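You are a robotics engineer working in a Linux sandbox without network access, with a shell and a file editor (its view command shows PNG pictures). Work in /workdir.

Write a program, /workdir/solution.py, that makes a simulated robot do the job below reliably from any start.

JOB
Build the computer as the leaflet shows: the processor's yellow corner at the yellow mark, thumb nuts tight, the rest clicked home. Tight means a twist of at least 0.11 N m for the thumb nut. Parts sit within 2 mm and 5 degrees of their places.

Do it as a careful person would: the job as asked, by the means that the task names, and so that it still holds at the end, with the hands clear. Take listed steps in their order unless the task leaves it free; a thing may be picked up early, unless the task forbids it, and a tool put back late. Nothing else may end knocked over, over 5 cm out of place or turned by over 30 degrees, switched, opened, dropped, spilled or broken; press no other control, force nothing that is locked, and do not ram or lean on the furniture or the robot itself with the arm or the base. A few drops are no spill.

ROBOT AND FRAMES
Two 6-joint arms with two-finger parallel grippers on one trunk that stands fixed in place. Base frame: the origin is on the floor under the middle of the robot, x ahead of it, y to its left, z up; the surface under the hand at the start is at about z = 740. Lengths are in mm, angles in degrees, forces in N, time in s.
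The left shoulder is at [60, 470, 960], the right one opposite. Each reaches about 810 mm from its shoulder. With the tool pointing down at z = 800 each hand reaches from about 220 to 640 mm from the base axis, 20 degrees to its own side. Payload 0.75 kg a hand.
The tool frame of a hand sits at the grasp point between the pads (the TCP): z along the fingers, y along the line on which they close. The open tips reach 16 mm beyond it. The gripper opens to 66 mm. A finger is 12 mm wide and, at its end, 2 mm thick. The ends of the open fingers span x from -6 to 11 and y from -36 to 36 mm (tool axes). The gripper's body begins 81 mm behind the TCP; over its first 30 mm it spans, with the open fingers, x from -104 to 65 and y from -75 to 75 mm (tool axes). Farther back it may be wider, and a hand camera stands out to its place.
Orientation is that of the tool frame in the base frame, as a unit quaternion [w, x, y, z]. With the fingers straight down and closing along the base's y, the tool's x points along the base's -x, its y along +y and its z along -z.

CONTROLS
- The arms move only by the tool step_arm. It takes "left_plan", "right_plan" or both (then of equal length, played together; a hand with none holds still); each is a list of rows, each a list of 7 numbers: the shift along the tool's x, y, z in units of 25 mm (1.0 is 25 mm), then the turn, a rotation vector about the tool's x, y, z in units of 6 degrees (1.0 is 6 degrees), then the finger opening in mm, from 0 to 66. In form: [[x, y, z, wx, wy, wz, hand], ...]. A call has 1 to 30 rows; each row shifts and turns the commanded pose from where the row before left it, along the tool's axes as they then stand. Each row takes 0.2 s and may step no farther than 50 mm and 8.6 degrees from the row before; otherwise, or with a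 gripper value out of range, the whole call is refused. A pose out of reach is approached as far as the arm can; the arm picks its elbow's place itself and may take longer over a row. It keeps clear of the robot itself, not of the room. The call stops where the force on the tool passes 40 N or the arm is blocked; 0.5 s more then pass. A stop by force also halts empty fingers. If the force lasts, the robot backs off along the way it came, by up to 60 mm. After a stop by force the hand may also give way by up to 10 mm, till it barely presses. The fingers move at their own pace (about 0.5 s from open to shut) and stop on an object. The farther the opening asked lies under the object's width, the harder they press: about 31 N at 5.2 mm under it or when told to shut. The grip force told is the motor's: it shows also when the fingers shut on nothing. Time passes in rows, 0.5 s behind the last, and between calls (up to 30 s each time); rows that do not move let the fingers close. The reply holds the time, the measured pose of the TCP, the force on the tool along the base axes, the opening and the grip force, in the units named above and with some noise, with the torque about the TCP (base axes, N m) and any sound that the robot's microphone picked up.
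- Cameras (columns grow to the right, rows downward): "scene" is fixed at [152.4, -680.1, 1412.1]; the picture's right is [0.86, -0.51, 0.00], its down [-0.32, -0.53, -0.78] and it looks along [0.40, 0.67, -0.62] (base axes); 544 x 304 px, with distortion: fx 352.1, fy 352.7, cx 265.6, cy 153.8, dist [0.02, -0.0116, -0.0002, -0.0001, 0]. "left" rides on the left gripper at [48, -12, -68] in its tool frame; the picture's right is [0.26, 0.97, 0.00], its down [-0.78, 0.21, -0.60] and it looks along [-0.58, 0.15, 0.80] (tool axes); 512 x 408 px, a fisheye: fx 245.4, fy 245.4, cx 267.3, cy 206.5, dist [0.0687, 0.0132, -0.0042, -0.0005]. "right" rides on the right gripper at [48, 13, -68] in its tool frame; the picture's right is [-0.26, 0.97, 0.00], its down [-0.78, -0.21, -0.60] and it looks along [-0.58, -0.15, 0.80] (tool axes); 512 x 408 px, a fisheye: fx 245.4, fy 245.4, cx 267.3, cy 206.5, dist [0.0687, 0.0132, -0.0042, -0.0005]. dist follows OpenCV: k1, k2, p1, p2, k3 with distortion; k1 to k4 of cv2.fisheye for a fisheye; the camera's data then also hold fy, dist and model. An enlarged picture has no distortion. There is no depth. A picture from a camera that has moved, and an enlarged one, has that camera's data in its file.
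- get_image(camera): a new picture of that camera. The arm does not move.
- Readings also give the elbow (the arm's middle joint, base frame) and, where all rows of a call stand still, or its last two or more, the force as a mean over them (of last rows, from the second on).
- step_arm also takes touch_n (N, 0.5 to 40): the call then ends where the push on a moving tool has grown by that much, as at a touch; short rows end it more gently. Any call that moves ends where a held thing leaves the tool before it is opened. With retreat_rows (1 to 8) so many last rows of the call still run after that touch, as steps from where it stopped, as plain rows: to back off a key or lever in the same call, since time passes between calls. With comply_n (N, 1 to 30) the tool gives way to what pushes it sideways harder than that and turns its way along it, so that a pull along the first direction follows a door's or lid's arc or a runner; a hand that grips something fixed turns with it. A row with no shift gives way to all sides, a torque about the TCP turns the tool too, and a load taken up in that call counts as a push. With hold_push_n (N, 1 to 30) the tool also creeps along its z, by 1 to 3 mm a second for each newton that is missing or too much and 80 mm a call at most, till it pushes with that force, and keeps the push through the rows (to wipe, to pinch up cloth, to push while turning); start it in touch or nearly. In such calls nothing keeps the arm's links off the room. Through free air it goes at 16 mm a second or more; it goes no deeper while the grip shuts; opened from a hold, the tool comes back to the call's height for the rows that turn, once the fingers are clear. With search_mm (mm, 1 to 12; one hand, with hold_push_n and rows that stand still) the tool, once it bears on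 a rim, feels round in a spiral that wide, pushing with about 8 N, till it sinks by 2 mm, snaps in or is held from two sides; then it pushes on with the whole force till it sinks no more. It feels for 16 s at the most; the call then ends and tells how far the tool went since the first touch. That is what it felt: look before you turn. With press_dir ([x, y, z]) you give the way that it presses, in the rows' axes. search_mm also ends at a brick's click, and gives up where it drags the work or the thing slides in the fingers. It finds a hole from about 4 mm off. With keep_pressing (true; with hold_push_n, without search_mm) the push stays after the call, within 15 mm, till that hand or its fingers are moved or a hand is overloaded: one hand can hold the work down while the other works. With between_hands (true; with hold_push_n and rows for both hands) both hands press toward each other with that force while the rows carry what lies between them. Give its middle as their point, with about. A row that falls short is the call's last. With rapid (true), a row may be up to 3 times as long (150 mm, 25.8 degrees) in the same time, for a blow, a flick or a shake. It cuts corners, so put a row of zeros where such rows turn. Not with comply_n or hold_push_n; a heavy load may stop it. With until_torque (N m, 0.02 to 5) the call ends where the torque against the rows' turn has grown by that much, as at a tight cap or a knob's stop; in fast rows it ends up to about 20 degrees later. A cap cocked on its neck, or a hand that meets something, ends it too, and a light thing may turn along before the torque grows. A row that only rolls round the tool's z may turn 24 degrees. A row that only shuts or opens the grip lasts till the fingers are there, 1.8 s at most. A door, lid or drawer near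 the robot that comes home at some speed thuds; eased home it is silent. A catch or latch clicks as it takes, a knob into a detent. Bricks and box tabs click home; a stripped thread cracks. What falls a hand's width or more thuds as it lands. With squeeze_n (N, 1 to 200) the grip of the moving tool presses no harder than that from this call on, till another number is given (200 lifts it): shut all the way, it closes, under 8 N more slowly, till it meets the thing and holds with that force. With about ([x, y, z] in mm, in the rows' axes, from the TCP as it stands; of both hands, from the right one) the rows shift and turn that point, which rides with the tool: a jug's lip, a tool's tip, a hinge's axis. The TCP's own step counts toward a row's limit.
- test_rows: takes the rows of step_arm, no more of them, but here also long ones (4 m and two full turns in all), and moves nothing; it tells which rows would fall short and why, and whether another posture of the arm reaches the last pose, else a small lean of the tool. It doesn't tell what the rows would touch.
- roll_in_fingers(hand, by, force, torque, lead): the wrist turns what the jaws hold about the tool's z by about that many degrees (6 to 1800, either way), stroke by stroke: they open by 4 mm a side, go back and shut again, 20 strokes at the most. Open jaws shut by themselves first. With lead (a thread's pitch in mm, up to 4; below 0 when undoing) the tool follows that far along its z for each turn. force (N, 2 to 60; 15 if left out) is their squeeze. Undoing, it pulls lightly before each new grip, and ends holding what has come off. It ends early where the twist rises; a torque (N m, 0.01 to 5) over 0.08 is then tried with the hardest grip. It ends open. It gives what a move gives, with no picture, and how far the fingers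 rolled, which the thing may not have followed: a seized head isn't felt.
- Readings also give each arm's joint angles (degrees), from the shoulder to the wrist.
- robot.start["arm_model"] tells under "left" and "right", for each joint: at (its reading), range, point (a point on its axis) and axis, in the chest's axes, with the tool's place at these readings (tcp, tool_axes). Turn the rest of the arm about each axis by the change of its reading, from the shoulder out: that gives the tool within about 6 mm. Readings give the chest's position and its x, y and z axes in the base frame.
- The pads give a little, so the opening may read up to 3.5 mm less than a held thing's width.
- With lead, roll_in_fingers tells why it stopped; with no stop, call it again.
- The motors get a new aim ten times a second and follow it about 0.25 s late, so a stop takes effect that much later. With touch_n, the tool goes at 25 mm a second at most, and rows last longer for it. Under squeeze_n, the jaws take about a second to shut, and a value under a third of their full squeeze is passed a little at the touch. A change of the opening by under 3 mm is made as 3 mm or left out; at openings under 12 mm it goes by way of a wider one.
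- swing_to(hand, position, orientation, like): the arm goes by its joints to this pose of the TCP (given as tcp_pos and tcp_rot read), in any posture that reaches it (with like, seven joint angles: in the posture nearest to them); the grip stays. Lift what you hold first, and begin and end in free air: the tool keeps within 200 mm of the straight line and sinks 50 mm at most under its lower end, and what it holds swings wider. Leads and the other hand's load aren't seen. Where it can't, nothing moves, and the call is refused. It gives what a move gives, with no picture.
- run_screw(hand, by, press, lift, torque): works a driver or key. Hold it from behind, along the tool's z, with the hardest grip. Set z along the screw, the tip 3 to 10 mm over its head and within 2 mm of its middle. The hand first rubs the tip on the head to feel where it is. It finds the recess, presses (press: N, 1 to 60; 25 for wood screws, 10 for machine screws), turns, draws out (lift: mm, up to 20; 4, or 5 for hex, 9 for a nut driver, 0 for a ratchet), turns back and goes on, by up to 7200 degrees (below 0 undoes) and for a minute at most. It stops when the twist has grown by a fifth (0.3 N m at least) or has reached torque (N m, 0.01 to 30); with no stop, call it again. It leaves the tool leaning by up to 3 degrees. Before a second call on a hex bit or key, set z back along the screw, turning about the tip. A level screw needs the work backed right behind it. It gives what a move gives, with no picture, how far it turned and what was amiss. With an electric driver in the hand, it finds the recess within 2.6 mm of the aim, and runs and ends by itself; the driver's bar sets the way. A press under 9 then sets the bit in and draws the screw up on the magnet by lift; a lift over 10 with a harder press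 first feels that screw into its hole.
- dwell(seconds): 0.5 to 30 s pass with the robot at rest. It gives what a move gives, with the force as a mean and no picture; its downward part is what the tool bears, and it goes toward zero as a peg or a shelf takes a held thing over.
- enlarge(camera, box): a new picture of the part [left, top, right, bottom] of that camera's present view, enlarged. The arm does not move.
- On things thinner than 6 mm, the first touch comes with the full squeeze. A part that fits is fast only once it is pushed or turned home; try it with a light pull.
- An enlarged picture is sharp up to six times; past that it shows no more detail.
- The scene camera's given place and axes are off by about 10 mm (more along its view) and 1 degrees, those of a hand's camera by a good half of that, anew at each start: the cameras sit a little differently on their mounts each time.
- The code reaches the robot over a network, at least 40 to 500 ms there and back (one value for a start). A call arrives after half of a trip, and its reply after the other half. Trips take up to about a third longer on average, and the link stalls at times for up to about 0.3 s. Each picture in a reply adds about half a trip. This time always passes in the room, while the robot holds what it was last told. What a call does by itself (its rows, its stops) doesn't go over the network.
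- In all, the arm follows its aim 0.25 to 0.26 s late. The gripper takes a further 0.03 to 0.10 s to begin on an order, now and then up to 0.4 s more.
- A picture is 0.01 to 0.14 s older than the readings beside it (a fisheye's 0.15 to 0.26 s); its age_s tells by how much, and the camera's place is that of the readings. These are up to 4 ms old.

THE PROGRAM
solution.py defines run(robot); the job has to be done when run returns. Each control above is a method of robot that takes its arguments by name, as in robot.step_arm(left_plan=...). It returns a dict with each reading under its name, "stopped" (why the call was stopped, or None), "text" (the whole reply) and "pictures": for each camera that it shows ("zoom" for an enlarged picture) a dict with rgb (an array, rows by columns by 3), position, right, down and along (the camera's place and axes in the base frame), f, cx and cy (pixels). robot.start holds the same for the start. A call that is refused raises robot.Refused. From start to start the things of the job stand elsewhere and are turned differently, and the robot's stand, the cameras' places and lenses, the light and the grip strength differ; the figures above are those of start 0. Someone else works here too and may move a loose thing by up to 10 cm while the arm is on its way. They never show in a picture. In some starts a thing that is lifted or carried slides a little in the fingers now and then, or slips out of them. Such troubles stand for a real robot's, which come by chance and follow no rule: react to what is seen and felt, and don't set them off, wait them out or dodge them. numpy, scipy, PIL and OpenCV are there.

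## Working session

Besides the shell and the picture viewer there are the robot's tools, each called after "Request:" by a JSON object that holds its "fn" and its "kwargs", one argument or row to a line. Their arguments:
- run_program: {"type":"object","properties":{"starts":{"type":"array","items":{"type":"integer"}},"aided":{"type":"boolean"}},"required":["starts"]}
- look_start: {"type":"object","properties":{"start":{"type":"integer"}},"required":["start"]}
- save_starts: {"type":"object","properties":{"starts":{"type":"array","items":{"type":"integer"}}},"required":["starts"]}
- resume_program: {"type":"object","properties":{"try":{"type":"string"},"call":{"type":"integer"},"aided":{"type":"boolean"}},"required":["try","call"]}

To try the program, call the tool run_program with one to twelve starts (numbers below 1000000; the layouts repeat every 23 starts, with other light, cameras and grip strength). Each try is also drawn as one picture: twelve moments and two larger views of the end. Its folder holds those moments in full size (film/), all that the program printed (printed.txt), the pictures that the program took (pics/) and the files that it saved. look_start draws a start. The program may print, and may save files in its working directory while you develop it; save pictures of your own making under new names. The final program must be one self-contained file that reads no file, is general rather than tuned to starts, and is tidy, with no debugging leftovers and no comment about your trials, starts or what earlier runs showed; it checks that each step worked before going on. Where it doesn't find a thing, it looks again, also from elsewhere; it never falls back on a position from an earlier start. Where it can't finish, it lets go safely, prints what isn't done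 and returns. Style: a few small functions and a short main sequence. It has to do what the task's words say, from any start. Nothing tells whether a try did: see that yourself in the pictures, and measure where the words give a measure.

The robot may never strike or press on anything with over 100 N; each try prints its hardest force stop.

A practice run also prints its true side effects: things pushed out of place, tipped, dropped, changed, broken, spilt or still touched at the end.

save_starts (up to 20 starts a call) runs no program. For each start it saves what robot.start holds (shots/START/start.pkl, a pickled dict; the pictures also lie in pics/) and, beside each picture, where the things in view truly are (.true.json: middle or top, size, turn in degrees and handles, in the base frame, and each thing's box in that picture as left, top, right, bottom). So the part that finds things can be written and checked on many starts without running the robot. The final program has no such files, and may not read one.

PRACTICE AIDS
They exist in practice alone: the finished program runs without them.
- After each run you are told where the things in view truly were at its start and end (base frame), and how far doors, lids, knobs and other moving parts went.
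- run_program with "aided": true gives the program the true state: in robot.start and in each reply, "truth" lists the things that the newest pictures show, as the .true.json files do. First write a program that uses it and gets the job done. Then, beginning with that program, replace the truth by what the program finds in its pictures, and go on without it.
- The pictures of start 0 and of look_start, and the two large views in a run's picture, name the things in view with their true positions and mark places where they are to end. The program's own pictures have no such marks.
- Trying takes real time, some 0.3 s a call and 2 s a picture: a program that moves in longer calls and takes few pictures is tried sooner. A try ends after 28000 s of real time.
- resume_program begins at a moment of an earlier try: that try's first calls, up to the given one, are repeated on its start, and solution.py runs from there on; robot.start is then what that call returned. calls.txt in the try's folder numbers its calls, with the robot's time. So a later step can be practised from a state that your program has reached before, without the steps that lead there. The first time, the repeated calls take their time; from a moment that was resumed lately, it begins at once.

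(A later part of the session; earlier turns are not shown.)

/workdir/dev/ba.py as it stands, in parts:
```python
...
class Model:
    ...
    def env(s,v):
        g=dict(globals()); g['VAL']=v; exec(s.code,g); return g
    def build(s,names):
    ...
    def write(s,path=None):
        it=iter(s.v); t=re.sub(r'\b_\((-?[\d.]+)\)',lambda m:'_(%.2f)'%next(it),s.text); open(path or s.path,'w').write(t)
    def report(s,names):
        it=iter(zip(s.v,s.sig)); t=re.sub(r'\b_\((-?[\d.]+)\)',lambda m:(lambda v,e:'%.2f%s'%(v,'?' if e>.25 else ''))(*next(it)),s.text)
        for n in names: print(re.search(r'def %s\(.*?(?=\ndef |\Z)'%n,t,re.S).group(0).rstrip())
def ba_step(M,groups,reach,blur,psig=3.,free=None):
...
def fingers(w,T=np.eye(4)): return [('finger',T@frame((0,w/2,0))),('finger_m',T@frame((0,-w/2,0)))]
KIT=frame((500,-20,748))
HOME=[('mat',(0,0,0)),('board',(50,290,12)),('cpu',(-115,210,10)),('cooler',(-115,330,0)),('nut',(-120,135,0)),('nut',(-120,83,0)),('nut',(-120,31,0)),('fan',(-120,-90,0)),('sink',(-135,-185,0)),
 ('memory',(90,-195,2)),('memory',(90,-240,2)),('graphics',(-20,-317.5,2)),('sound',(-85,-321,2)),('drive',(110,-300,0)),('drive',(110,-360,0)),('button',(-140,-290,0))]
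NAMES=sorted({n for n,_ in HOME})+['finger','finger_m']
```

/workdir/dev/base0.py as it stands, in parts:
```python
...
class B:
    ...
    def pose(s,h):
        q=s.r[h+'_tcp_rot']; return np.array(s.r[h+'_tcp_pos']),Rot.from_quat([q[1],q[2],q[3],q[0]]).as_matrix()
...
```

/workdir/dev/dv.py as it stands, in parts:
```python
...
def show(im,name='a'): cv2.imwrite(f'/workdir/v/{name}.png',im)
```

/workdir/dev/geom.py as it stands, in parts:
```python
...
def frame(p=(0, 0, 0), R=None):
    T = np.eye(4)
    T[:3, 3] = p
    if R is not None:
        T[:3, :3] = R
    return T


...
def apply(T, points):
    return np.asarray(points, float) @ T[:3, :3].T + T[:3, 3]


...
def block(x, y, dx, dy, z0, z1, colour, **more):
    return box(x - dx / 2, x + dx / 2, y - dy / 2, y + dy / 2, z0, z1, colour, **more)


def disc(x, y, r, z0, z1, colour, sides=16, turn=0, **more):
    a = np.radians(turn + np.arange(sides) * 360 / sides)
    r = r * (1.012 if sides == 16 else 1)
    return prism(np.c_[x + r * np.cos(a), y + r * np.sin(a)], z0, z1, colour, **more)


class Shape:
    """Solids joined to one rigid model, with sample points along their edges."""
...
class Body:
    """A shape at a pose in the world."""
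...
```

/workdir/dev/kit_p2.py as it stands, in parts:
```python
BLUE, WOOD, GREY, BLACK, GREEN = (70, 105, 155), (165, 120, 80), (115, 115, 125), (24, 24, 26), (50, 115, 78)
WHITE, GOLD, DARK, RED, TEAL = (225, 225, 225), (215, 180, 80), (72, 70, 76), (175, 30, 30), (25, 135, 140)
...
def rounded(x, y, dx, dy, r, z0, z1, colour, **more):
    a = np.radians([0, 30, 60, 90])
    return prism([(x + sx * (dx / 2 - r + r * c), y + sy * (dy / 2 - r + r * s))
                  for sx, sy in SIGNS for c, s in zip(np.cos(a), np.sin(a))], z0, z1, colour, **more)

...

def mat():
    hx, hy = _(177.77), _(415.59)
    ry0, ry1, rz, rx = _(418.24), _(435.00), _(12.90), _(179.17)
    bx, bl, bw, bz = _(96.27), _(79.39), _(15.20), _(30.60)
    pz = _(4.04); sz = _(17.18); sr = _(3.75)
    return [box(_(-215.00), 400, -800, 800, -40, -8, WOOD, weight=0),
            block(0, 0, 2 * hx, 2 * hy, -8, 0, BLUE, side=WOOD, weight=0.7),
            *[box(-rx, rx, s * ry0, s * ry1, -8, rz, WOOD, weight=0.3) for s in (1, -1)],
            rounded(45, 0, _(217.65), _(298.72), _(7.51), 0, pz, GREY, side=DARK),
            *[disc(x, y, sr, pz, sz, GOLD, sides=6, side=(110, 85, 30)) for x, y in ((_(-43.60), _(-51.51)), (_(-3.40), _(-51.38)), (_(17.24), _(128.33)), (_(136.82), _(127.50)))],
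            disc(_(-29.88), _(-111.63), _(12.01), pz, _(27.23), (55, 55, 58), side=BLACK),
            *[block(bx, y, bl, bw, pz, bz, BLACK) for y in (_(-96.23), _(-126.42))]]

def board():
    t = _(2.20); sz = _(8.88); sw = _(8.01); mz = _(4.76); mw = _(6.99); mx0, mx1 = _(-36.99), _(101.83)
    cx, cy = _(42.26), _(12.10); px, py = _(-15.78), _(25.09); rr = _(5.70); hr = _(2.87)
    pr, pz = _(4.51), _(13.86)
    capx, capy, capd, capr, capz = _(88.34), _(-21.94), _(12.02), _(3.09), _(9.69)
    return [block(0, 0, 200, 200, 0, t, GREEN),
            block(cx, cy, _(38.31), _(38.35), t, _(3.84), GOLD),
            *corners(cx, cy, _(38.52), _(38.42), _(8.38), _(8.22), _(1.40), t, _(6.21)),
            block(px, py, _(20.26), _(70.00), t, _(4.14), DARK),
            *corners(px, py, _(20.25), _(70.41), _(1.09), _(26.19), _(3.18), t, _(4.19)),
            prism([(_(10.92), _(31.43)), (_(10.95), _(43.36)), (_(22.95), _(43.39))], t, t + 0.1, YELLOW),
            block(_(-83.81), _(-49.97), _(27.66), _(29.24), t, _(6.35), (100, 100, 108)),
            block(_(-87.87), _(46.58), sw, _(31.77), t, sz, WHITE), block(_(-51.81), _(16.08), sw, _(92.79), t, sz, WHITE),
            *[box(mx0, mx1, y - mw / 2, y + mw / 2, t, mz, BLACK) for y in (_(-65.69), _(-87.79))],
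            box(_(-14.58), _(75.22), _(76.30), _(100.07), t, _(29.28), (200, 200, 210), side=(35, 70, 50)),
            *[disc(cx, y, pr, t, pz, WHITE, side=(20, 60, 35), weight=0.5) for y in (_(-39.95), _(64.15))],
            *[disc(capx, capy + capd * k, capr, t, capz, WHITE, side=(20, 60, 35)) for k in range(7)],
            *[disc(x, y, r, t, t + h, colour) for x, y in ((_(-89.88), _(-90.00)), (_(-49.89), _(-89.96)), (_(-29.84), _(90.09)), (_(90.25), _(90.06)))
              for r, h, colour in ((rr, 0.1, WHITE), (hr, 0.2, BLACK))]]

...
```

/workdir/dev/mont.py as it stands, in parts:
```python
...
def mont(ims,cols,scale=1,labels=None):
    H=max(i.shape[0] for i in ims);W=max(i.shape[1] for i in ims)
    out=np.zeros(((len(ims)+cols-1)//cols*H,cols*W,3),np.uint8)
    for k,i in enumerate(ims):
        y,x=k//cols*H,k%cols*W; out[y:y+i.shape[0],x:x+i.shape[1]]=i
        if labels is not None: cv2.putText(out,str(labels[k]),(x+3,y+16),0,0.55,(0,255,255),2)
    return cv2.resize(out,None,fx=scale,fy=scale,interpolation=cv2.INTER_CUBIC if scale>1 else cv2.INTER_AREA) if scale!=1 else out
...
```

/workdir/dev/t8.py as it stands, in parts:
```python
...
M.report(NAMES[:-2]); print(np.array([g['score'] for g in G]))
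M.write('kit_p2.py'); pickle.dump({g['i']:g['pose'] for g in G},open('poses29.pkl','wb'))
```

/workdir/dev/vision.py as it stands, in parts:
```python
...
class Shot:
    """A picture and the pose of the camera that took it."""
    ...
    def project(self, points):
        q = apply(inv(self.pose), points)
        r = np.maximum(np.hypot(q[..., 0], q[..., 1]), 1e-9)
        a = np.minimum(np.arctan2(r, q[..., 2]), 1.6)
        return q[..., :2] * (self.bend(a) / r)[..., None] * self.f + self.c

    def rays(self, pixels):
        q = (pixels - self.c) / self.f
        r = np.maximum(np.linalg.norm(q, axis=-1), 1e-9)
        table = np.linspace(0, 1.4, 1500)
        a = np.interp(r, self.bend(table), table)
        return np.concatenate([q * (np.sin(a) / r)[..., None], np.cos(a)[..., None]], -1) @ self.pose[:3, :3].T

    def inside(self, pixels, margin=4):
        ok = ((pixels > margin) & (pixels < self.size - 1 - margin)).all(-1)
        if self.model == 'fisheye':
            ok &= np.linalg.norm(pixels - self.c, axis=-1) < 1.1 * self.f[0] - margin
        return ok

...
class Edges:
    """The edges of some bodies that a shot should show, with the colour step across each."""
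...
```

View /workdir/start0/pics/000_scene.png

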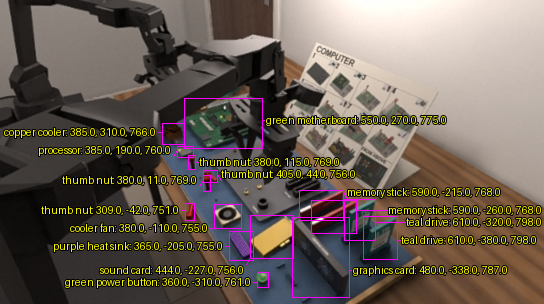

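```bash
cd /workdir; cat dev/e3.py; cat dev/mont.py; cat dev/t5.py; python3 - <<'E'
import pickle,json
s=pickle.load(open('shots/29/start.pkl','rb'))
print(s.keys()); print(json.dumps(s['arm_model'])); print(s['text'][:1500])
E
ls shots/29 runs/007_start29 | head -30
```

```text
def look(b,cam,P,rad,tag=''):
    p=b.last[cam]
    X=np.array([p['right'],p['down'],p['along']])@(np.array(P)-p['position'])
    if p['model']=='fisheye':
        th=np.arctan2(np.hypot(X[0],X[1]),X[2]); k=p['dist']; td=th*(1+k[0]*th**2+k[1]*th**4+k[2]*th**6+k[3]*th**8)
        uv=X[:2]/np.hypot(X[0],X[1])*td*p['f']+[p['cx'],p['cy']]
    else: uv=X[:2]/X[2]*p['f']+[p['cx'],p['cy']]
    r=rad*p['f']/np.linalg.norm(X); H,W=p['rgb'].shape[:2]
    box=[int(max(0,uv[0]-r)),int(max(0,uv[1]-r)),int(min(W,uv[0]+r)),int(min(H,uv[1]+r))]
    return b.shot(cam,box,tag)
def run(robot):
    b=B(robot); b.last=dict(robot.start['pictures'])
    P=np.array([300,60,950.])
    b.go('right',(250,-250,1000),tool(60,20))
    b.go('left',(300,150,950),tool(-90,0))
    b.go('right',(300,-170,1030),tool(90,55,0))
    b.go('left',P,tool(-90,0))
    for roll in (0,45,90,180,-90):
        if roll==-90: b.go('left',P,tool(-90,0,90)); b.go('left',P,tool(-90,0,0))
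        b.go('left',P,tool(-90,0,roll+0.));b.go('left',P,tool(-90,0,roll+0.))
        b.last['right']=b.shot('right',tag=roll)
        look(b,'right',P+[0,0,70],130,roll)
        look(b,'right',P+[0,0,20],70,roll)
        look(b,'scene',P+[0,0,60],130,roll)
    b.go('left',(400,150,900),tool(-30,0))
    for w in (66,40,20,7,0):
        b.grip('left',w); b.call('dwell',seconds=.5); print(w,b.r['left_grip_width'],b.r['left_grasp_force'])
        b.shot('left',tag=w); b.shot('left',[140,70,400,330],tag=w)
    b.save()
import sys,pickle,cv2,numpy as np
def mont(ims,cols,scale=1,labels=None):
    H=max(i.shape[0] for i in ims);W=max(i.shape[1] for i in ims)
    out=np.zeros(((len(ims)+cols-1)//cols*H,cols*W,3),np.uint8)
    for k,i in enumerate(ims):
        y,x=k//cols*H,k%cols*W; out[y:y+i.shape[0],x:x+i.shape[1]]=i
        if labels is not None: cv2.putText(out,str(labels[k]),(x+3,y+16),0,0.55,(0,255,255),2)
    return cv2.resize(out,None,fx=scale,fy=scale,interpolation=cv2.INTER_CUBIC if scale>1 else cv2.INTER_AREA) if scale!=1 else out
if __name__=='__main__':
    S=pickle.load(open(sys.argv[1],'rb')); idx=list(eval(sys.argv[2])); cols=int(sys.argv[3]); sc=float(sys.argv[4]) if len(sys.argv)>4 else 1
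    cv2.imwrite('/workdir/v/a.png',mont([S[i]['rgb'][:,:,::-1] for i in idx],cols,sc,idx))
exec(open('/workdir/dev/ba.py').read())
M=Model('kit_p.py'); M.build(['finger','finger_m'])
G=[]
def add(shots,h,bod):
    f=Fit(shots,[Body(M.shape[a],p) for a,p in bod],[],NOM[h],[5,5,6,.4,.4,.4])
    f2=Fit(shots,[Body(M.shape[a],f.move@p) for a,p in bod],[],NOM[h],[3,3,4,.4,.4,.4])
    G.append(dict(shots=shots,prior=NOM[h],pose=inv(f2.move@f.move)@NOM[h],sig=[3.5,3.5,5,.35,.35,.35],bodies=bod,h=h))
for s in range(0,40):
    d=pickle.load(open(f'/workdir/shots/{s}/start.pkl','rb'))
    for h in ('left','right'): add([Shot(d['pictures'][h],NOM[h])],h,fingers(66))
S=pickle.load(open('/workdir/runs/007_start29/shots.pkl','rb'))
for h,ii in (('left',(6,9,10,11,51,52,53)),('right',(102,105,106,107,135,136,137))): add([Shot(S[i],NOM[h]) for i in ii],h,fingers(66))
for it,reach in enumerate((10,8,6,4,3,3)):
    print(ba_step(M,G,reach,1.3 if reach>4 else .9,psig=5)); M.build(['finger','finger_m'])
M.report(['finger']); print(np.sort([g['score'] for g in G])[:30])
for h in NOM:
    E=np.array([untwist(inv(NOM[h])@g['pose']) for g in G if g['h']==h]); print(h,E.mean(0),E.std(0),E[0])
M.write(); pickle.dump({g['h']:g['pose'] for g in G[-2:]},open('he29.pkl','wb'))
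show(mont([overlay(s,[Body(M.shape[a],p) for a,p in g['bodies']],scale=1,gap=6) for g in G[-2:] for s in g['shots'][:4]],4,.8))
dict_keys(['stopped', 'text', 'time_s', 'left_tcp_pos', 'left_tcp_rot', 'left_force', 'left_moment', 'left_grip_width', 'left_grasp_force', 'left_joint angles', 'left_elbow', 'right_tcp_pos', 'right_tcp_rot', 'right_force', 'right_moment', 'right_grip_width', 'right_grasp_force', 'right_joint angles', 'right_elbow', 'chest position', 'chest axes', 'pictures', 'arm_model'])
{"left": {"at": [52.18, 18.36, 0.0, 73.42, 0.04, 89.41, 52.01], "range": [[-175.0, 175.0], [-104.0, 70.0], [0.0, 0.0], [2.0, 178.0], [-175.0, 175.0], [-105.0, 126.0], [-175.0, 175.0]], "point": [[60.0, 470.0, -48.1], [60.0, 470.0, 0.0], [60.0, 470.0, 0.0], [152.6, 350.7, 266.0], [275.2, 192.8, 259.8], [336.5, 113.9, 256.7], [335.1, 115.5, 152.0]], "axis": [[0.0, 0.0, -1.0], [0.7899, 0.6132, 0.0], [0.0, 0.0, 0.0], [0.7899, 0.6132, 0.0], [-0.6129, 0.7895, 0.0309], [0.7899, 0.6133, -0.0007], [0.0132, -0.0159, 0.9998]], "slides": [false, false, false, false, false, false, false], "tcp": [333.9, 117.0, 57.0], "tool_axes": [[-0.9999, 0.0021, 0.0125], [0.0023, 0.9999, 0.0159], [-0.0124, 0.0159, -0.9998]]}, "right": {"at": [38.58, -0.72, 0.0, 88.08, 0.12, 93.8, 38.43], "range": [[-175.0, 175.0], [-104.0, 70.0], [0.0, 0.0], [2.0, 178.0], [-175.0, 175.0], [-105.0, 126.0], [-175.0, 175.0]], "point": [[60.0, -470.0, -48.0], [60.0, -470.0, 0.0], [60.0, -470.0, 0.0], [103.6, -435.2, 300.7], [259.8, -310.7, 309.9], [337.9, -248.4, 314.5], [336.1, -249.5, 209.8]], "axis": [[0.0, 0.0, 1.0], [-0.6236, 0.7818, 0.0], [0.0, 0.0, 0.0], [-0.6236, 0.7818, 0.0], [0.7809, 0.6229, 0.0461], [-0.6236, 0.7817, 0.0021], [-0.0171, -0.011, -0.9998]], "slides": [false, false, false, false, false, false, false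], "tcp": [334.5, -250.6, 114.8], "tool_axes": [[-0.9999, -0.0018, 0.0163], [-0.002, 0.9999, -0.0109], [-0.0163, -0.011, -0.9998]]}}
time_s: 0.0
left_tcp_pos: [334.0, 116.9, 1017.0]
left_tcp_rot: [-0.006, 0.001, 1.0, 0.008]
left_force: [-0.4, -0.1, -0.2]
left_moment: [-0.02, 0.01, 0.0]
left_grip_width: 65.9
left_grasp_force: 0.0
left_joint angles: [52.2, 18.4, 0.0, 73.4, 0.0, 89.4, 52.0]
left_elbow: [152.0, 351.0, 1226.0]
right_tcp_pos: [334.6, -250.3, 1074.7]
right_tcp_rot: [-0.008, -0.001, 1.0, -0.005]
right_force: [-0.3, 0.5, 0.2]
right_moment: [-0.01, -0.01, -0.01]
right_grip_width: 65.9
right_grasp_force: 0.1
right_joint angles: [38.6, -0.7, 0.0, 88.1, 0.1, 93.8, 38.4]
right_elbow: [104.1, -435.1, 1261.1]
chest position: [-0.2, 0.1, 960.0]
chest axes: [[1.0, 0.0004, 0.0], [-0.0004, 1.0, 0.0], [0.0, 0.0, 1.0]]
runs/007_start29:
calls.txt
film
film.png
pics
printed.txt
shots.pkl
solution.py

shots/29:
pics
start.pkl
```

```bash
cd /workdir/dev; cat > t10.py <<'E'
exec(open('/workdir/dev/ba.py').read())
S=pickle.load(open('/workdir/runs/007_start29/shots.pkl','rb')); P=pickle.load(open('poses29.pkl','rb'))
def best(pt,n=8):
    pt=apply(KIT,pt); out=[]
    for i,s in enumerate(S):
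        if s['box'] is None: continue
        sh=Shot(s,P[i//6*6]); uv=sh.project(pt)
        if sh.inside(uv,40): out.append((-sh.f[0]/np.linalg.norm(pt-sh.pose[:3,3]),i,uv))
    out.sort(key=lambda a:a[0]); seen=set(); r=[]
    for o in out:
        if o[1]//6 not in seen: seen.add(o[1]//6); r.append(o)
    return r[:n]
def crops(pt,rad,n=8,bodies=None,px=300):
    ims=[];lab=[]
    for k,i,uv in best(pt,n):
        sh=Shot(S[i],P[i//6*6]); r=-k*rad; sc=px/2/r
        A=np.array([[sc,0,px/2-sc*uv[0]],[0,sc,px/2-sc*uv[1]]])
        im=cv2.warpAffine(sh.rgb[:,:,::-1].copy(),A,(px,px),flags=cv2.INTER_CUBIC)
        im=(255*(im/255.)**.7).astype(np.uint8)
        if bodies:
            e=Edges(sh,bodies,[],6/sc)
            for p in e.pixels@A[:,:2].T+A[:,2]: cv2.circle(im,tuple(np.round(p*16).astype(int)),10,(255,0,255),-1,cv2.LINE_AA,4)
        ims.append(im); lab.append(i)
    return ims,lab
if __name__=='__main__':
    bod=None
    if len(sys.argv)>3:
        M=Model(sys.argv[3]); g=M.env(M.v); shape={n:Shape(g[n]()) for n in NAMES}; bod=[Body(shape[n],KIT@frame(p)) for n,p in HOME]
    ims=[];lab=[]
    for pt,rad in eval(sys.argv[1]):
        a,b=crops(pt,rad,int(sys.argv[2]),bod); a+=[np.zeros((300,300,3),np.uint8)]*(int(sys.argv[2])-len(a)); b+=['']*(int(sys.argv[2])-len(b)); ims+=a;lab+=b
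    show(mont(ims,int(sys.argv[2]),1,lab))
E
python3 t10.py "[((-43,-52,15),22),((-3,-52,15),22),((137,128,15),22),((-30,-112,15),30)]" 5
```

```text
(no output)
```

View /workdir/v/a.png

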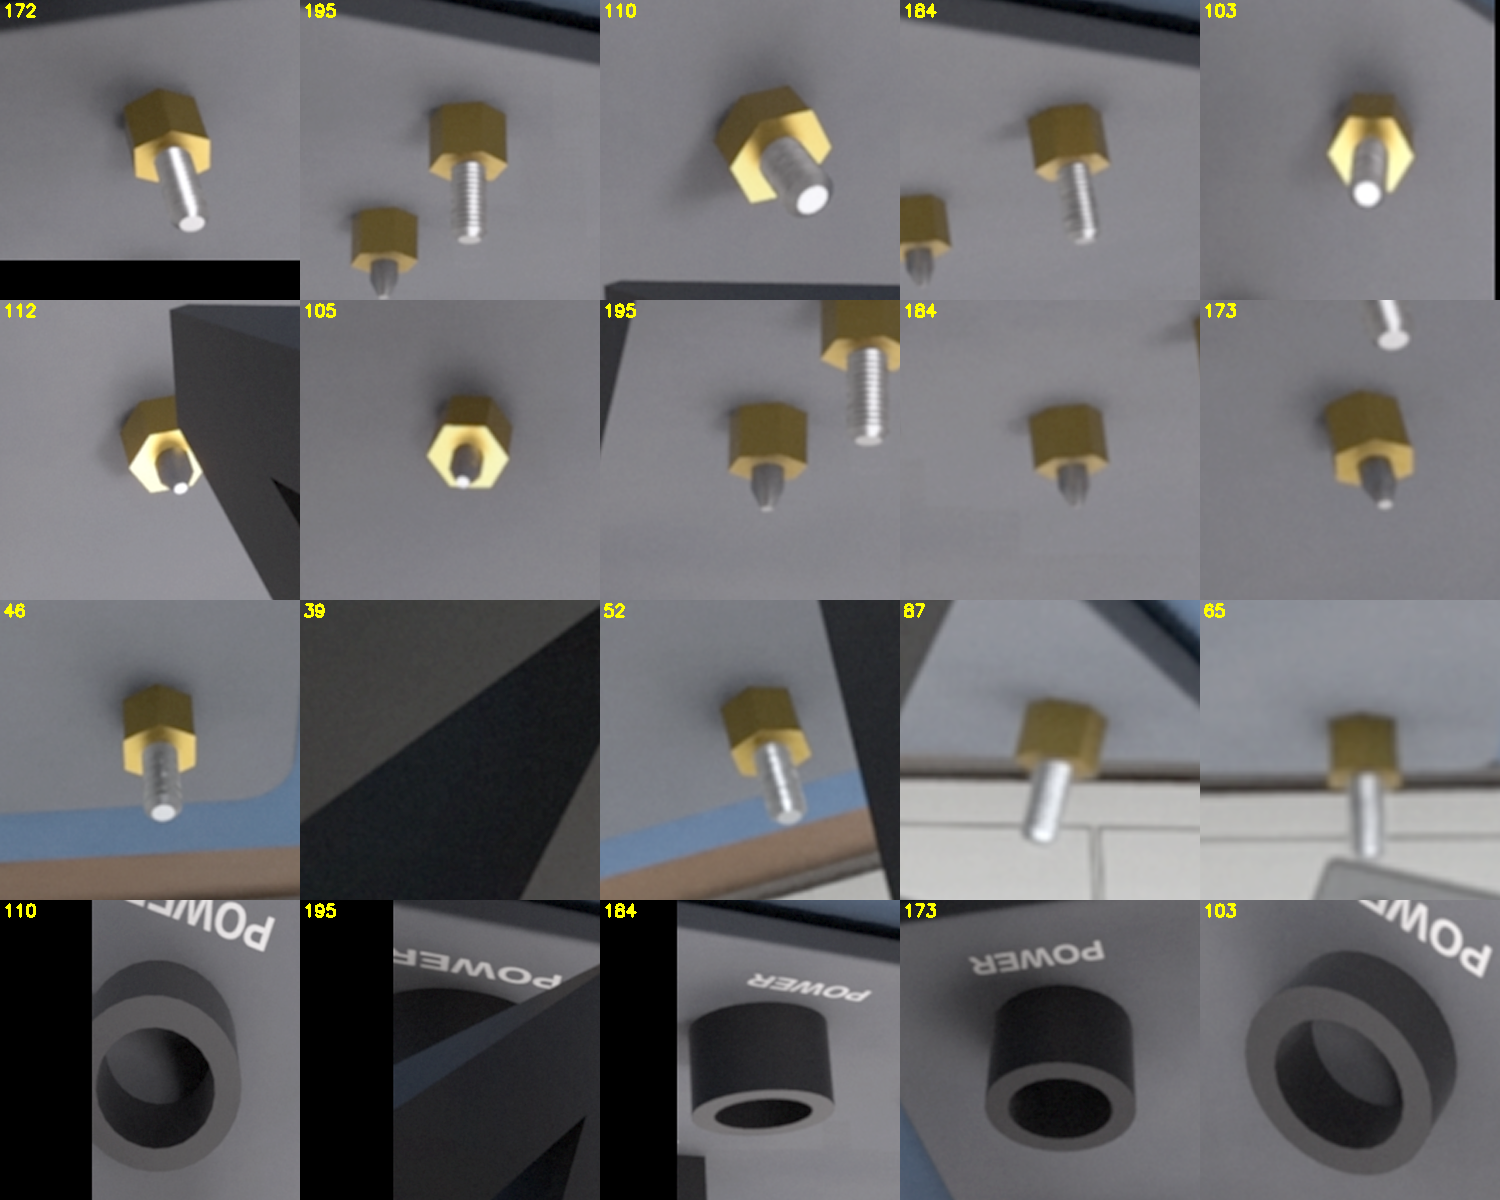

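```bash
cd /workdir/dev; python3 - <<'E'
t=open('kit_p2.py').read()
a=t.index('def mat():'); b=t.index('def board():')
new='''def mat():
    hx, hy = _(177.77), _(415.59)
    ry0, ry1, rz, rx = _(418.24), _(435.00), _(12.90), _(179.17)
    bx, bl, bw, bz = _(96.27), _(79.39), _(15.20), _(30.60)
    pz = _(4.04); sz = _(12.0); sr = _(5.8); ox, oy = _(47.0), _(38.0); tz = _(28.0); tr = _(2.5); qz = _(19.0); qr = _(2.3)
    kx, ky, kz = _(-29.88), _(-111.63), _(25.0)
    return [box(_(-215.00), 400, -800, 800, -40, -8, WOOD, weight=0),
            block(0, 0, 2 * hx, 2 * hy, -8, 0, BLUE, side=WOOD, weight=0.7),
            *[box(-rx, rx, s * ry0, s * ry1, -8, rz, WOOD, weight=0.3) for s in (1, -1)],
            rounded(_(45.0), _(0.0), _(219.65), _(299.72), _(7.51), 0, pz, GREY, side=DARK),
            *[disc(ox + x, oy + y, sr, pz, sz, (235, 210, 120), sides=6, turn=TURN, side=(130, 100, 35)) for x, y in ((-90, -90), (-50, -90), (-30, 90), (90, 90))],
            *[disc(ox + x, oy + y, tr, sz, tz, (230, 230, 235), side=(230, 230, 235)) for x, y in ((-90, -90), (90, 90))],
            *[disc(ox + x, oy + y, qr, sz, qz, (100, 100, 105), weight=0) for x, y in ((-50, -90), (-30, 90))],
            disc(kx, ky, _(15.0), pz, kz, (70, 68, 70), side=BLACK), disc(kx, ky, _(10.0), kz, kz + 0.1, (8, 8, 8)),
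            *[block(bx, y, bl, bw, pz, bz, BLACK) for y in (_(-92.0), _(-126.42))]]

'''
open('kit_p3.py','w').write('TURN=0\n'+t[:a]+new+t[b:])
E
python3 t10.py "[((-43,-52,15),22),((137,128,15),22),((-30,-112,15),30),((96,-110,20),65)]" 5 kit_p3.py
```

```text
(no output)
```

View /workdir/v/a.png

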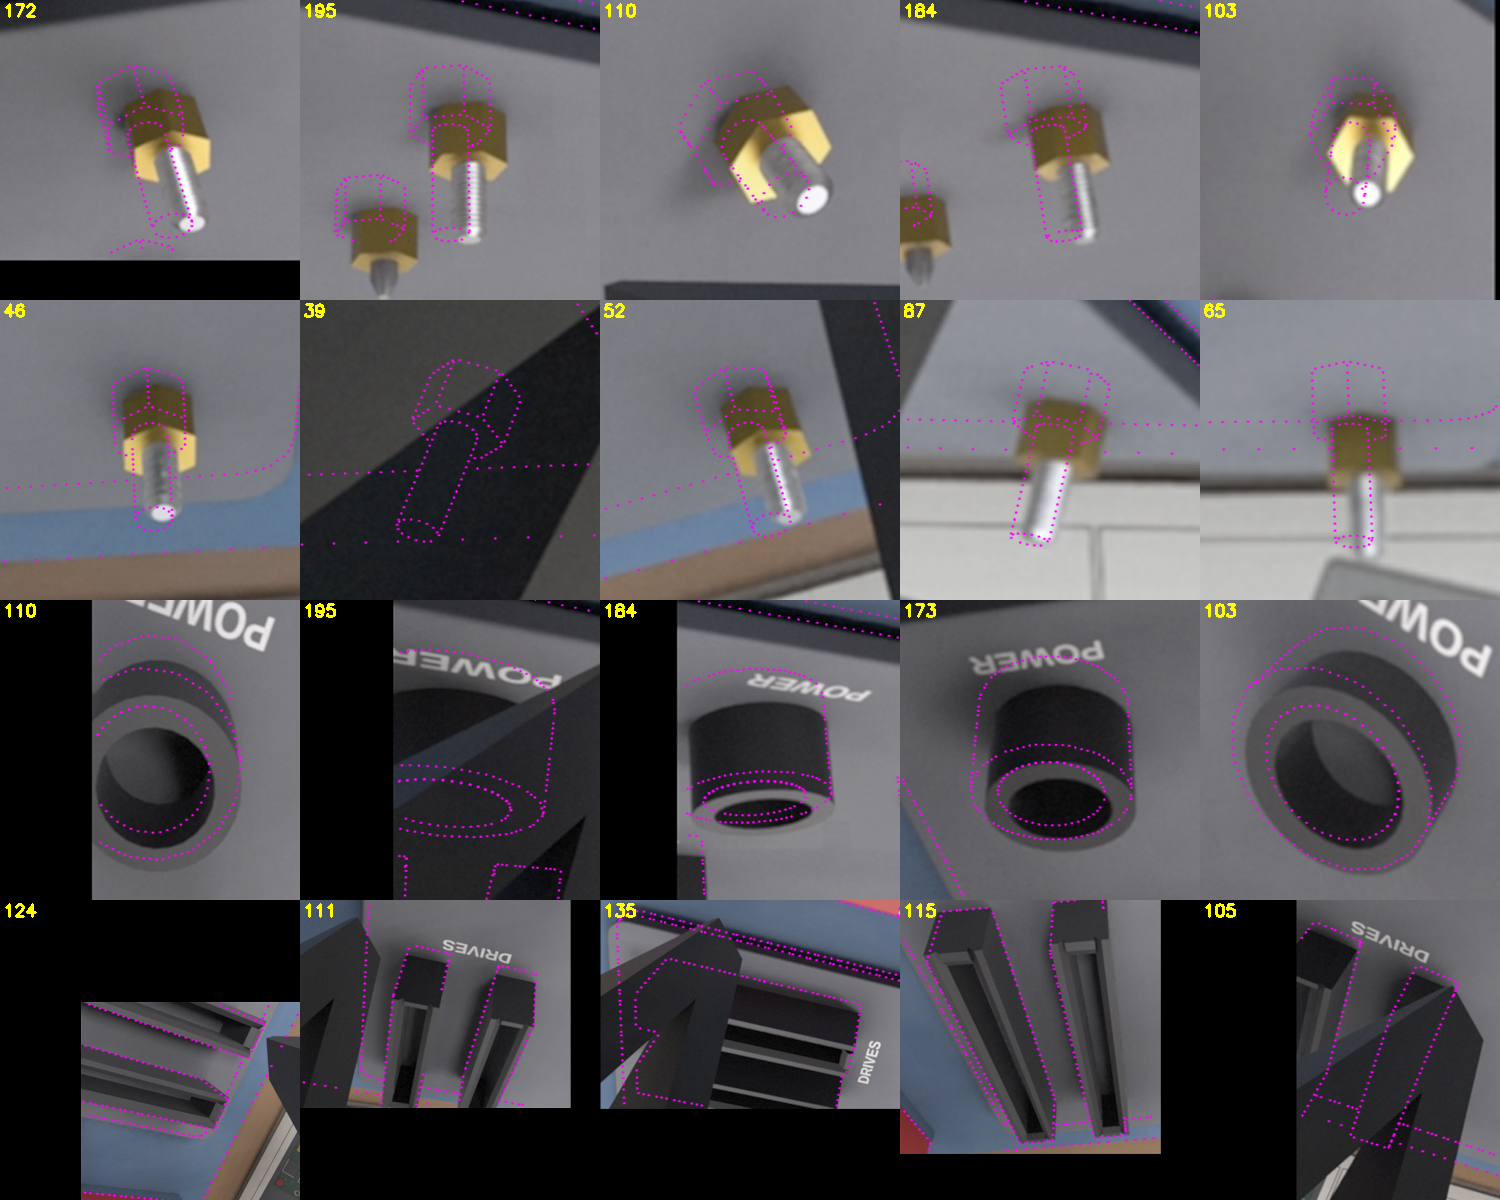

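```bash
cd /workdir; python3 - <<'E'
import json,glob
seen={}
for f in glob.glob('shots/29/pics/*.true.json')+glob.glob('shots/6/pics/*.true.json'):
    t=json.load(open(f))
    for o in (t if isinstance(t,list) else t.get('things',t)):
        k=json.dumps({a:b for a,b in o.items() if a!='box'})
        seen[k]=1
for k in seen: print(k)
E
cd dev; cat > t11.py <<'E'
exec(open('t10.py').read().split("if __name__")[0])
def tri(pt,rad,obs):
    A=np.zeros((3,3));b=np.zeros(3);L=[]
    for k,i,uv in best(pt,5):
        if i in obs:
            sh=Shot(S[i],P[i//6*6]); sc=150/(-k*rad); p=(np.array(obs[i])%300-150)/sc+uv; d=sh.rays(p); o=sh.pose[:3,3]
            Q=np.eye(3)-np.outer(d,d); A+=Q;b+=Q@o;L.append((Q,o))
    x=np.linalg.solve(A,b); print(x-KIT[:3,3],[round(np.linalg.norm(Q@(x-o)),2) for Q,o in L])
tri((-43,-52,15),22,{172:(192,223),195:(470,238),110:(813,199),184:(1084,238),103:(1367,193)})
tri((-43,-52,15),22,{172:(173,157),195:(469,165),110:(781,158),184:(1073,163),103:(1371,154)})
tri((137,128,15),22,{46:(162,513),52:(790,517),87:(1040,535),65:(1367,550)})
tri((-30,-112,15),30,{110:(156,787),184:(763,813),173:(1061,808),103:(1339,781)})
E
python3 t11.py
```

```text
{"name": "green motherboard", "centre": [550.0, 270.0, 775.0], "size": [200.0, 200.0, 30.0], "yaw": -90.0, "tilt": 0, "foot_top_z": [760.0, 790.0]}
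{"name": "processor", "centre": [385.0, 190.0, 760.0], "size": [38.0, 38.0, 4.0], "yaw": -90.0, "tilt": 0, "foot_top_z": [758.0, 762.0]}
{"name": "copper cooler", "centre": [385.0, 310.0, 766.0], "size": [120.0, 55.0, 37.0], "yaw": -90.0, "tilt": 0, "foot_top_z": [748.0, 785.0]}
{"name": "thumb nut", "centre": [380.0, 115.0, 769.0], "size": [18.0, 18.0, 43.0], "yaw": -90.0, "tilt": 0, "foot_top_z": [748.0, 791.0]}
{"name": "thumb nut", "centre": [380.0, 63.0, 769.0], "size": [18.0, 18.0, 43.0], "yaw": -90.0, "tilt": 0, "foot_top_z": [748.0, 791.0]}
{"name": "thumb nut", "centre": [380.0, 11.0, 769.0], "size": [18.0, 18.0, 43.0], "yaw": -90.0, "tilt": 0, "foot_top_z": [748.0, 791.0]}
{"name": "thumb nut", "centre": [318.0, -50.0, 753.0], "size": [18.0, 18.0, 43.0], "yaw": -169.0, "tilt": 101, "foot_top_z": [740.0, 766.0]}
{"name": "cooler fan", "centre": [380.0, -110.0, 755.0], "size": [50.0, 50.0, 15.0], "yaw": -90.0, "tilt": 0, "foot_top_z": [748.0, 763.0]}
{"name": "purple heat sink", "centre": [365.0, -205.0, 755.0], "size": [72.0, 22.0, 14.0], "yaw": -90.0, "tilt": 0, "foot_top_z": [748.0, 762.0]}
{"name": "memory stick", "centre": [590.0, -215.0, 768.0], "size": [7.0, 133.0, 36.0], "yaw": -90.0, "tilt": 0, "foot_top_z": [750.0, 786.0]}
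{"name": "memory stick", "centre": [590.0, -260.0, 768.0], "size": [7.0, 133.0, 36.0], "yaw": -90.0, "tilt": 0, "foot_top_z": [750.0, 786.0]}
{"name": "graphics card", "centre": [480.0, -337.0, 787.0], "size": [163.0, 18.0, 75.0], "yaw": -90.0, "tilt": 0, "foot_top_z": [750.0, 825.0]}
{"name": "sound card", "centre": [415.0, -341.0, 780.0], "size": [108.0, 18.0, 61.0], "yaw": -90.0, "tilt": 0, "foot_top_z": [750.0, 811.0]}
{"name": "teal drive", "centre": [610.0, -320.0, 798.0], "size": [7.0, 70.0, 100.0], "yaw": -90.0, "tilt": 0, "foot_top_z": [748.0, 848.0]}
{"name": "teal drive", "centre": [610.0, -380.0, 798.0], "size": [7.0, 70.0, 100.0], "yaw": -90.0, "tilt": 0, "foot_top_z": [748.0, 848.0]}
{"name": "green power button", "centre": [360.0, -310.0, 761.0], "size": [24.0, 24.0, 26.0], "yaw": -90.0, "tilt": 0, "foot_top_z": [748.0, 774.0]}
{"name": "graphics card", "centre": [480.0, -338.0, 787.0], "size": [163.0, 18.0, 75.0], "yaw": -90.0, "tilt": 0, "foot_top_z": [750.0, 825.0]}
[-44.42 -49.66  28.83] [np.float64(0.2), np.float64(0.05), np.float64(0.71), np.float64(0.16), np.float64(0.77)]
[-44.44 -49.57  17.57] [np.float64(0.28), np.float64(0.15), np.float64(0.57), np.float64(0.29), np.float64(0.65)]
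[135.95 129.96  28.47] [np.float64(0.86), np.float64(0.76), np.float64(0.74), np.float64(1.08)]
[ -29.94 -109.99   27.98] [np.float64(0.74), np.float64(0.01), np.float64(0.45), np.float64(1.03)]
```

```bash
cd /workdir/dev; python3 - <<'E'
t=open('kit_p3.py').read()
t=t.replace("pz = _(4.04); sz = _(12.0); sr = _(5.8); ox, oy = _(47.0), _(38.0); tz = _(28.0); tr = _(2.5); qz = _(19.0)","pz = _(10.0); sz = _(18.0); sr = _(5.8); ox, oy = _(45.0), _(40.0); tz = _(29.0); tr = _(2.2); qz = _(24.0)")
t=t.replace("kx, ky, kz = _(-29.88), _(-111.63), _(25.0)","kx, ky, kz = _(-30.0), _(-110.0), _(28.0)").replace("_(15.0), pz, kz","_(14.0), pz, kz").replace("_(10.0), kz, kz + 0.1","_(9.6), kz, kz + 0.1")
t=t.replace("_(96.27), _(79.39), _(15.20), _(30.60)","_(97.0), _(77.0), _(13.5), _(32.0)").replace("(_(-92.0), _(-126.42))","(_(-92.0), _(-125.0))")
open('kit_p3.py','w').write(t)
E
cat > t12.py <<'E'
exec(open('/workdir/dev/ba.py').read())
M=Model(sys.argv[1]); M.build(NAMES)
S=pickle.load(open('/workdir/runs/007_start29/shots.pkl','rb')); HE=pickle.load(open('he29.pkl','rb')); P=pickle.load(open('poses29.pkl','rb'))
bod=[(n,KIT@frame(p)) for n,p in HOME]; G=[]
for i in range(0,len(S),6):
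    h=S[i]['cam']; Tt=P[i]@inv(HE[h])
    G.append(dict(shots=[Shot(S[j],P[i]) for j in range(i,i+6)],prior=P[i],pose=P[i],sig=[5,5,5,2,2,2],bodies=bod,others=fingers(66,Tt),h=h,i=i,state=S[i]['state']))
for it,reach in enumerate(eval(sys.argv[3])):
    print(ba_step(M,G,reach,1.5 if reach>6 else 1.,psig=2)); M.build(NAMES)
M.report(NAMES[:-2]); print(np.array([g['score'] for g in G]))
M.write(sys.argv[2]); pickle.dump({g['i']:g['pose'] for g in G},open('poses29.pkl','wb'))
E
cp poses29.pkl poses29_a.pkl; time python3 t12.py kit_p3.py kit_p4.py "(10,8,8,6,5,4,4)"; python3 t10.py "[((-43,-52,15),22),((137,128,15),22),((-30,-112,15),30),((96,-110,20),65)]" 5 kit_p4.py
```

```text
(np.float64(2.2756125845110713), np.float64(0.740937213673082))
(np.float64(0.8940663271093334), np.float64(0.7639612481938833))
(np.float64(0.2681427673254682), np.float64(0.7650725571991694))
(np.float64(0.5265688640171834), np.float64(0.7944693594902116))
(np.float64(0.5951592600780093), np.float64(0.81153500093542))
(np.float64(0.7519630310157887), np.float64(0.8324849262652605))
(np.float64(0.16622001014159413), np.float64(0.8332110921520349))
def board():
    t = 2.07; sz = 8.78; sw = 8.01; mz = 6.60; mw = 5.15; mx0, mx1 = -36.95, 99.53
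    cx, cy = 42.33, 12.01; px, py = -15.74, 25.02; rr = 5.70; hr = 2.85
    pr, pz = 4.51, 13.79
    capx, capy, capd, capr, capz = 88.45, -22.06, 12.02, 3.09, 9.56
    return [block(0, 0, 200, 200, 0, t, GREEN),
            block(cx, cy, 38.34, 38.38, t, 3.73, GOLD),
            *corners(cx, cy, 38.55, 38.46, 8.35, 8.24, 1.37, t, 6.16),
            block(px, py, 20.27, 70.02, t, 4.05, DARK),
            *corners(px, py, 20.26, 70.44, 1.05, 26.20, 3.17, t, 4.09),
            prism([(10.98, 31.37), (11.01, 43.31), (23.01, 43.33)], t, t + 0.1, YELLOW),
            block(-83.80, -50.01, 27.69, 29.23, t, 6.31, (100, 100, 108)),
            block(-87.85, 46.55, sw, 31.79, t, sz, WHITE), block(-51.79, 16.00, sw, 92.85, t, sz, WHITE),
            *[box(mx0, mx1, y - mw / 2, y + mw / 2, t, mz, BLACK) for y in (-64.91, -87.07)],
            box(-14.53, 75.32, 76.26, 100.04, t, 29.18, (200, 200, 210), side=(35, 70, 50)),
            *[disc(cx, y, pr, t, pz, WHITE, side=(20, 60, 35), weight=0.5) for y in (-40.04, 64.09)],
            *[disc(capx, capy + capd * k, capr, t, capz, WHITE, side=(20, 60, 35)) for k in range(7)],
            *[disc(x, y, r, t, t + h, colour) for x, y in ((-89.88, -90.00), (-49.88, -90.05), (-29.80, 90.06), (90.38, 90.03))
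              for r, h, colour in ((rr, 0.1, WHITE), (hr, 0.2, BLACK))]]
def button():
    z = 23.41
    return [disc(0, 0, 7.5, 0, 12, (40, 140, 50), weight=0), disc(0, 0, 11.92, 16.78, z, (50, 155, 55))]
def cooler():
    z0, z1 = 9.45, 31.78; s0, s1 = 8.44, 8.56; hy = 52.03
    return [block(0, 0, 36, 36, 0, z0, COPPER, weight=0), block(0, 0, 52.25, 78.39, z0, z1, COPPER, weight=0.6),
            block(0, 0, 17.87, 119.62, s0, s1, (190, 190, 200)),
            *[disc(0, s * hy, 3.06, s1, s1 + 0.1, BLACK) for s in (1, -1)],
            *corners(0, 0, 51.40, 51.15, 9.66, 9.47, 1.61, z1, 35.96)]
def cpu():
    w = 38.36; lid = 33.79; t = 3.97
    return [block(0, 0, w, w, 0, t, GREEN), block(0, 0, lid, lid, t, 4, (165, 165, 160))]
def drive():
    return [block(0, 0, 69.22, 6.73, 0, 100.08, TEAL)]
def fan():
    z = 15.34
    return [rounded(0, 0, 50.18, 50.23, 3.09, 0, z, CREAM, side=(130, 115, 90)), disc(0, 0, 22.90, z, z + 0.1, (45, 42, 38))]
def graphics():
    return [box(-7.87, 8.27, -81.09, 80.91, 5.05, 70.24, (65, 65, 70), side=(45, 47, 55))]
def mat():
    hx, hy = 177.75, 415.57
    ry0, ry1, rz, rx = 418.30, 435.00?, 12.68, 179.72?
    bx, bl, bw, bz = 95.57, 78.75, 15.67, 31.85
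    pz = 9.54; sz = 17.86; sr = 5.44; ox, oy = 45.23, 40.03; tz = 28.93; tr = 1.59; qz = 24.00?; qr = 2.30?
    kx, ky, kz = -29.80, -109.93, 27.97
    return [box(-215.00?, 400, -800, 800, -40, -8, WOOD, weight=0),
            block(0, 0, 2 * hx, 2 * hy, -8, 0, BLUE, side=WOOD, weight=0.7),
            *[box(-rx, rx, s * ry0, s * ry1, -8, rz, WOOD, weight=0.3) for s in (1, -1)],
            rounded(45.26, 0.03, 219.93, 299.79, 7.68, 0, pz, GREY, side=DARK),
            *[disc(ox + x, oy + y, sr, pz, sz, (235, 210, 120), sides=6, turn=TURN, side=(130, 100, 35)) for x, y in ((-90, -90), (-50, -90), (-30, 90), (90, 90))],
            *[disc(ox + x, oy + y, tr, sz, tz, (230, 230, 235), side=(230, 230, 235)) for x, y in ((-90, -90), (90, 90))],
            *[disc(ox + x, oy + y, qr, sz, qz, (100, 100, 105), weight=0) for x, y in ((-50, -90), (-30, 90))],
            disc(kx, ky, 13.88, pz, kz, (70, 68, 70), side=BLACK), disc(kx, ky, 9.54, kz, kz + 0.1, (8, 8, 8)),
            *[block(bx, y, bl, bw, pz, bz, BLACK) for y in (-93.74, -125.90)]]
def memory():
    w = 7.48; x = 66.21; z = 35.85
    return [block(0, 0, 2 * x, w, 6.23, z, RED), box(-x, -34.51, -w / 2, w / 2, z, z + 0.1, WHITE)]
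def nut():
    z = 29.21
    return [disc(0, 0, 5.18, 0, z, RED, side=(130, 15, 15)), disc(0, 0, 8.38, z, 43.10, RED, side=(130, 15, 15))]
def sink():
    return [block(0, 0, 20.40, 72.02, 0, 13.27, PURPLE, side=(40, 20, 90))]
def sound():
    return [box(-5.77, 6.02, -53.26, 54.14, 7.34, 56.70, YELLOW)]
[0.84 0.89 0.91 0.89 0.92 0.93 0.89 0.66 0.86 0.83 0.77 0.91 0.85 0.9  0.89 0.79 0.91 0.84 0.83 0.87 0.82 0.75 0.75 0.74 0.85 0.81 0.74 0.83 0.83 0.74 0.86 0.77 0.87 0.81]
real	0m57.117s
user	1m25.230s
sys	0m0.415s
```

View /workdir/v/a.png

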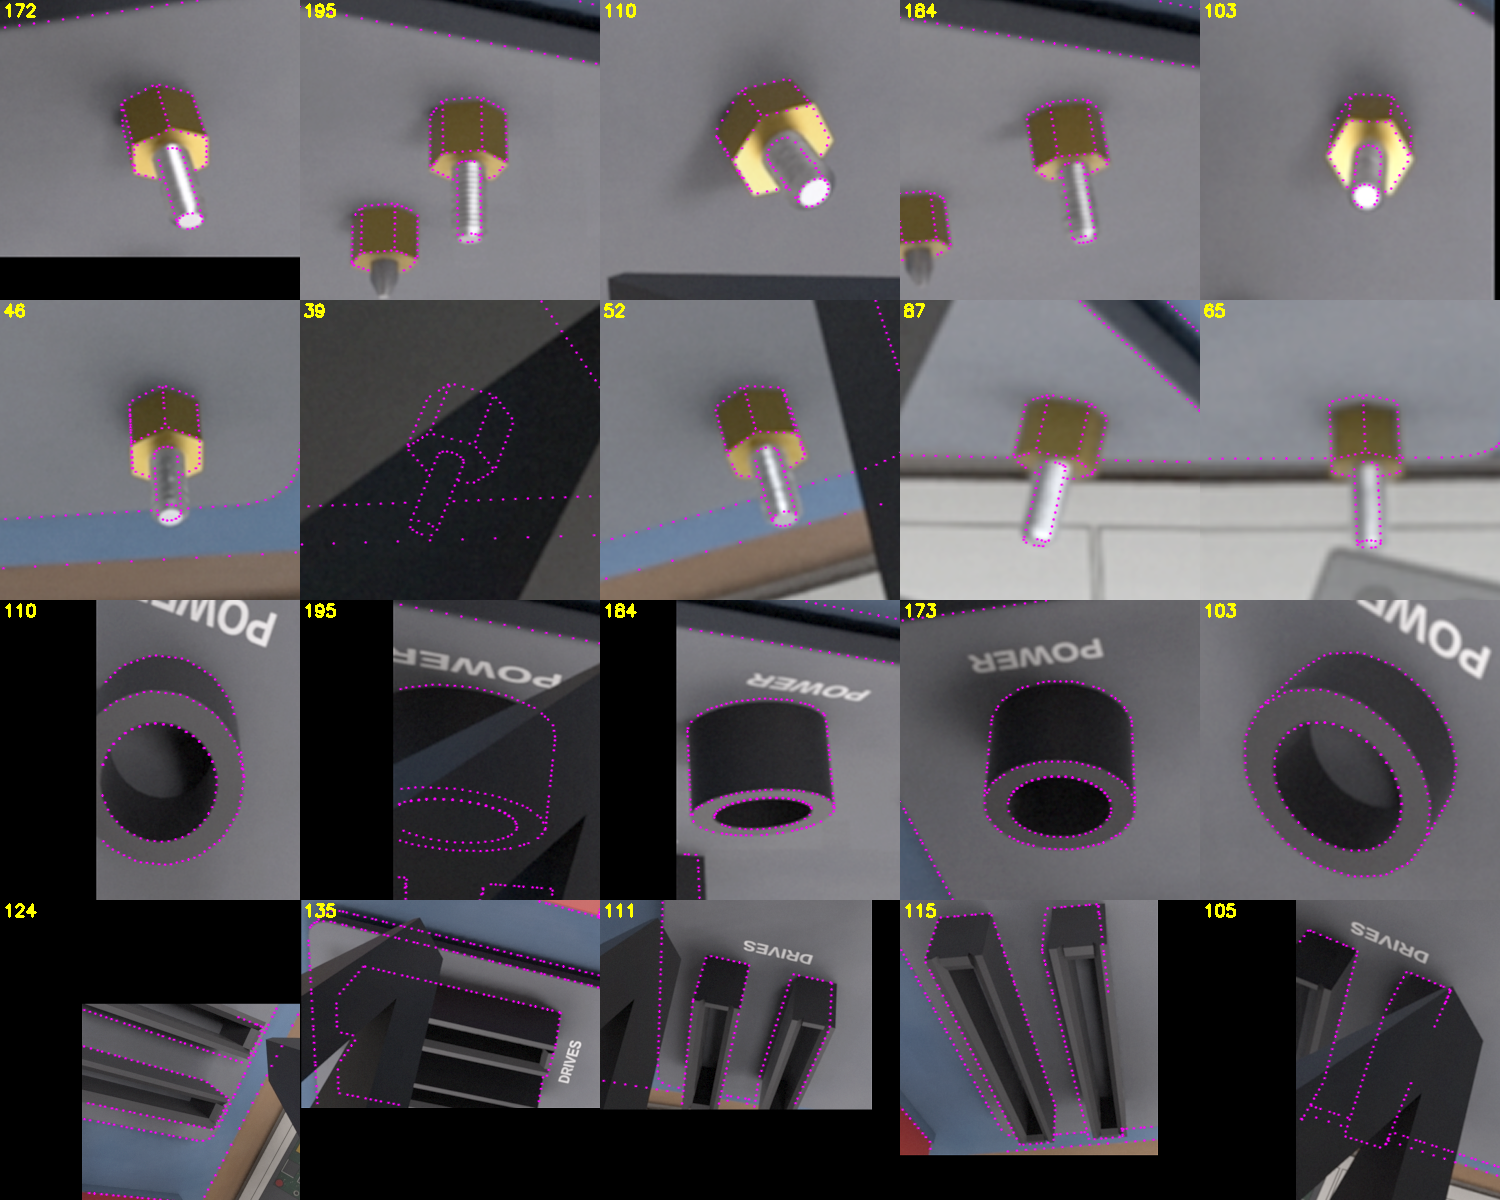

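```bash
cd /workdir/dev; python3 t10.py "[((50+31,290-76,18),80),((50-70,290+30,20),60),((92,290+12,18),70),((-50,-320,30),100)]" 5
```

```text
(no output)
```

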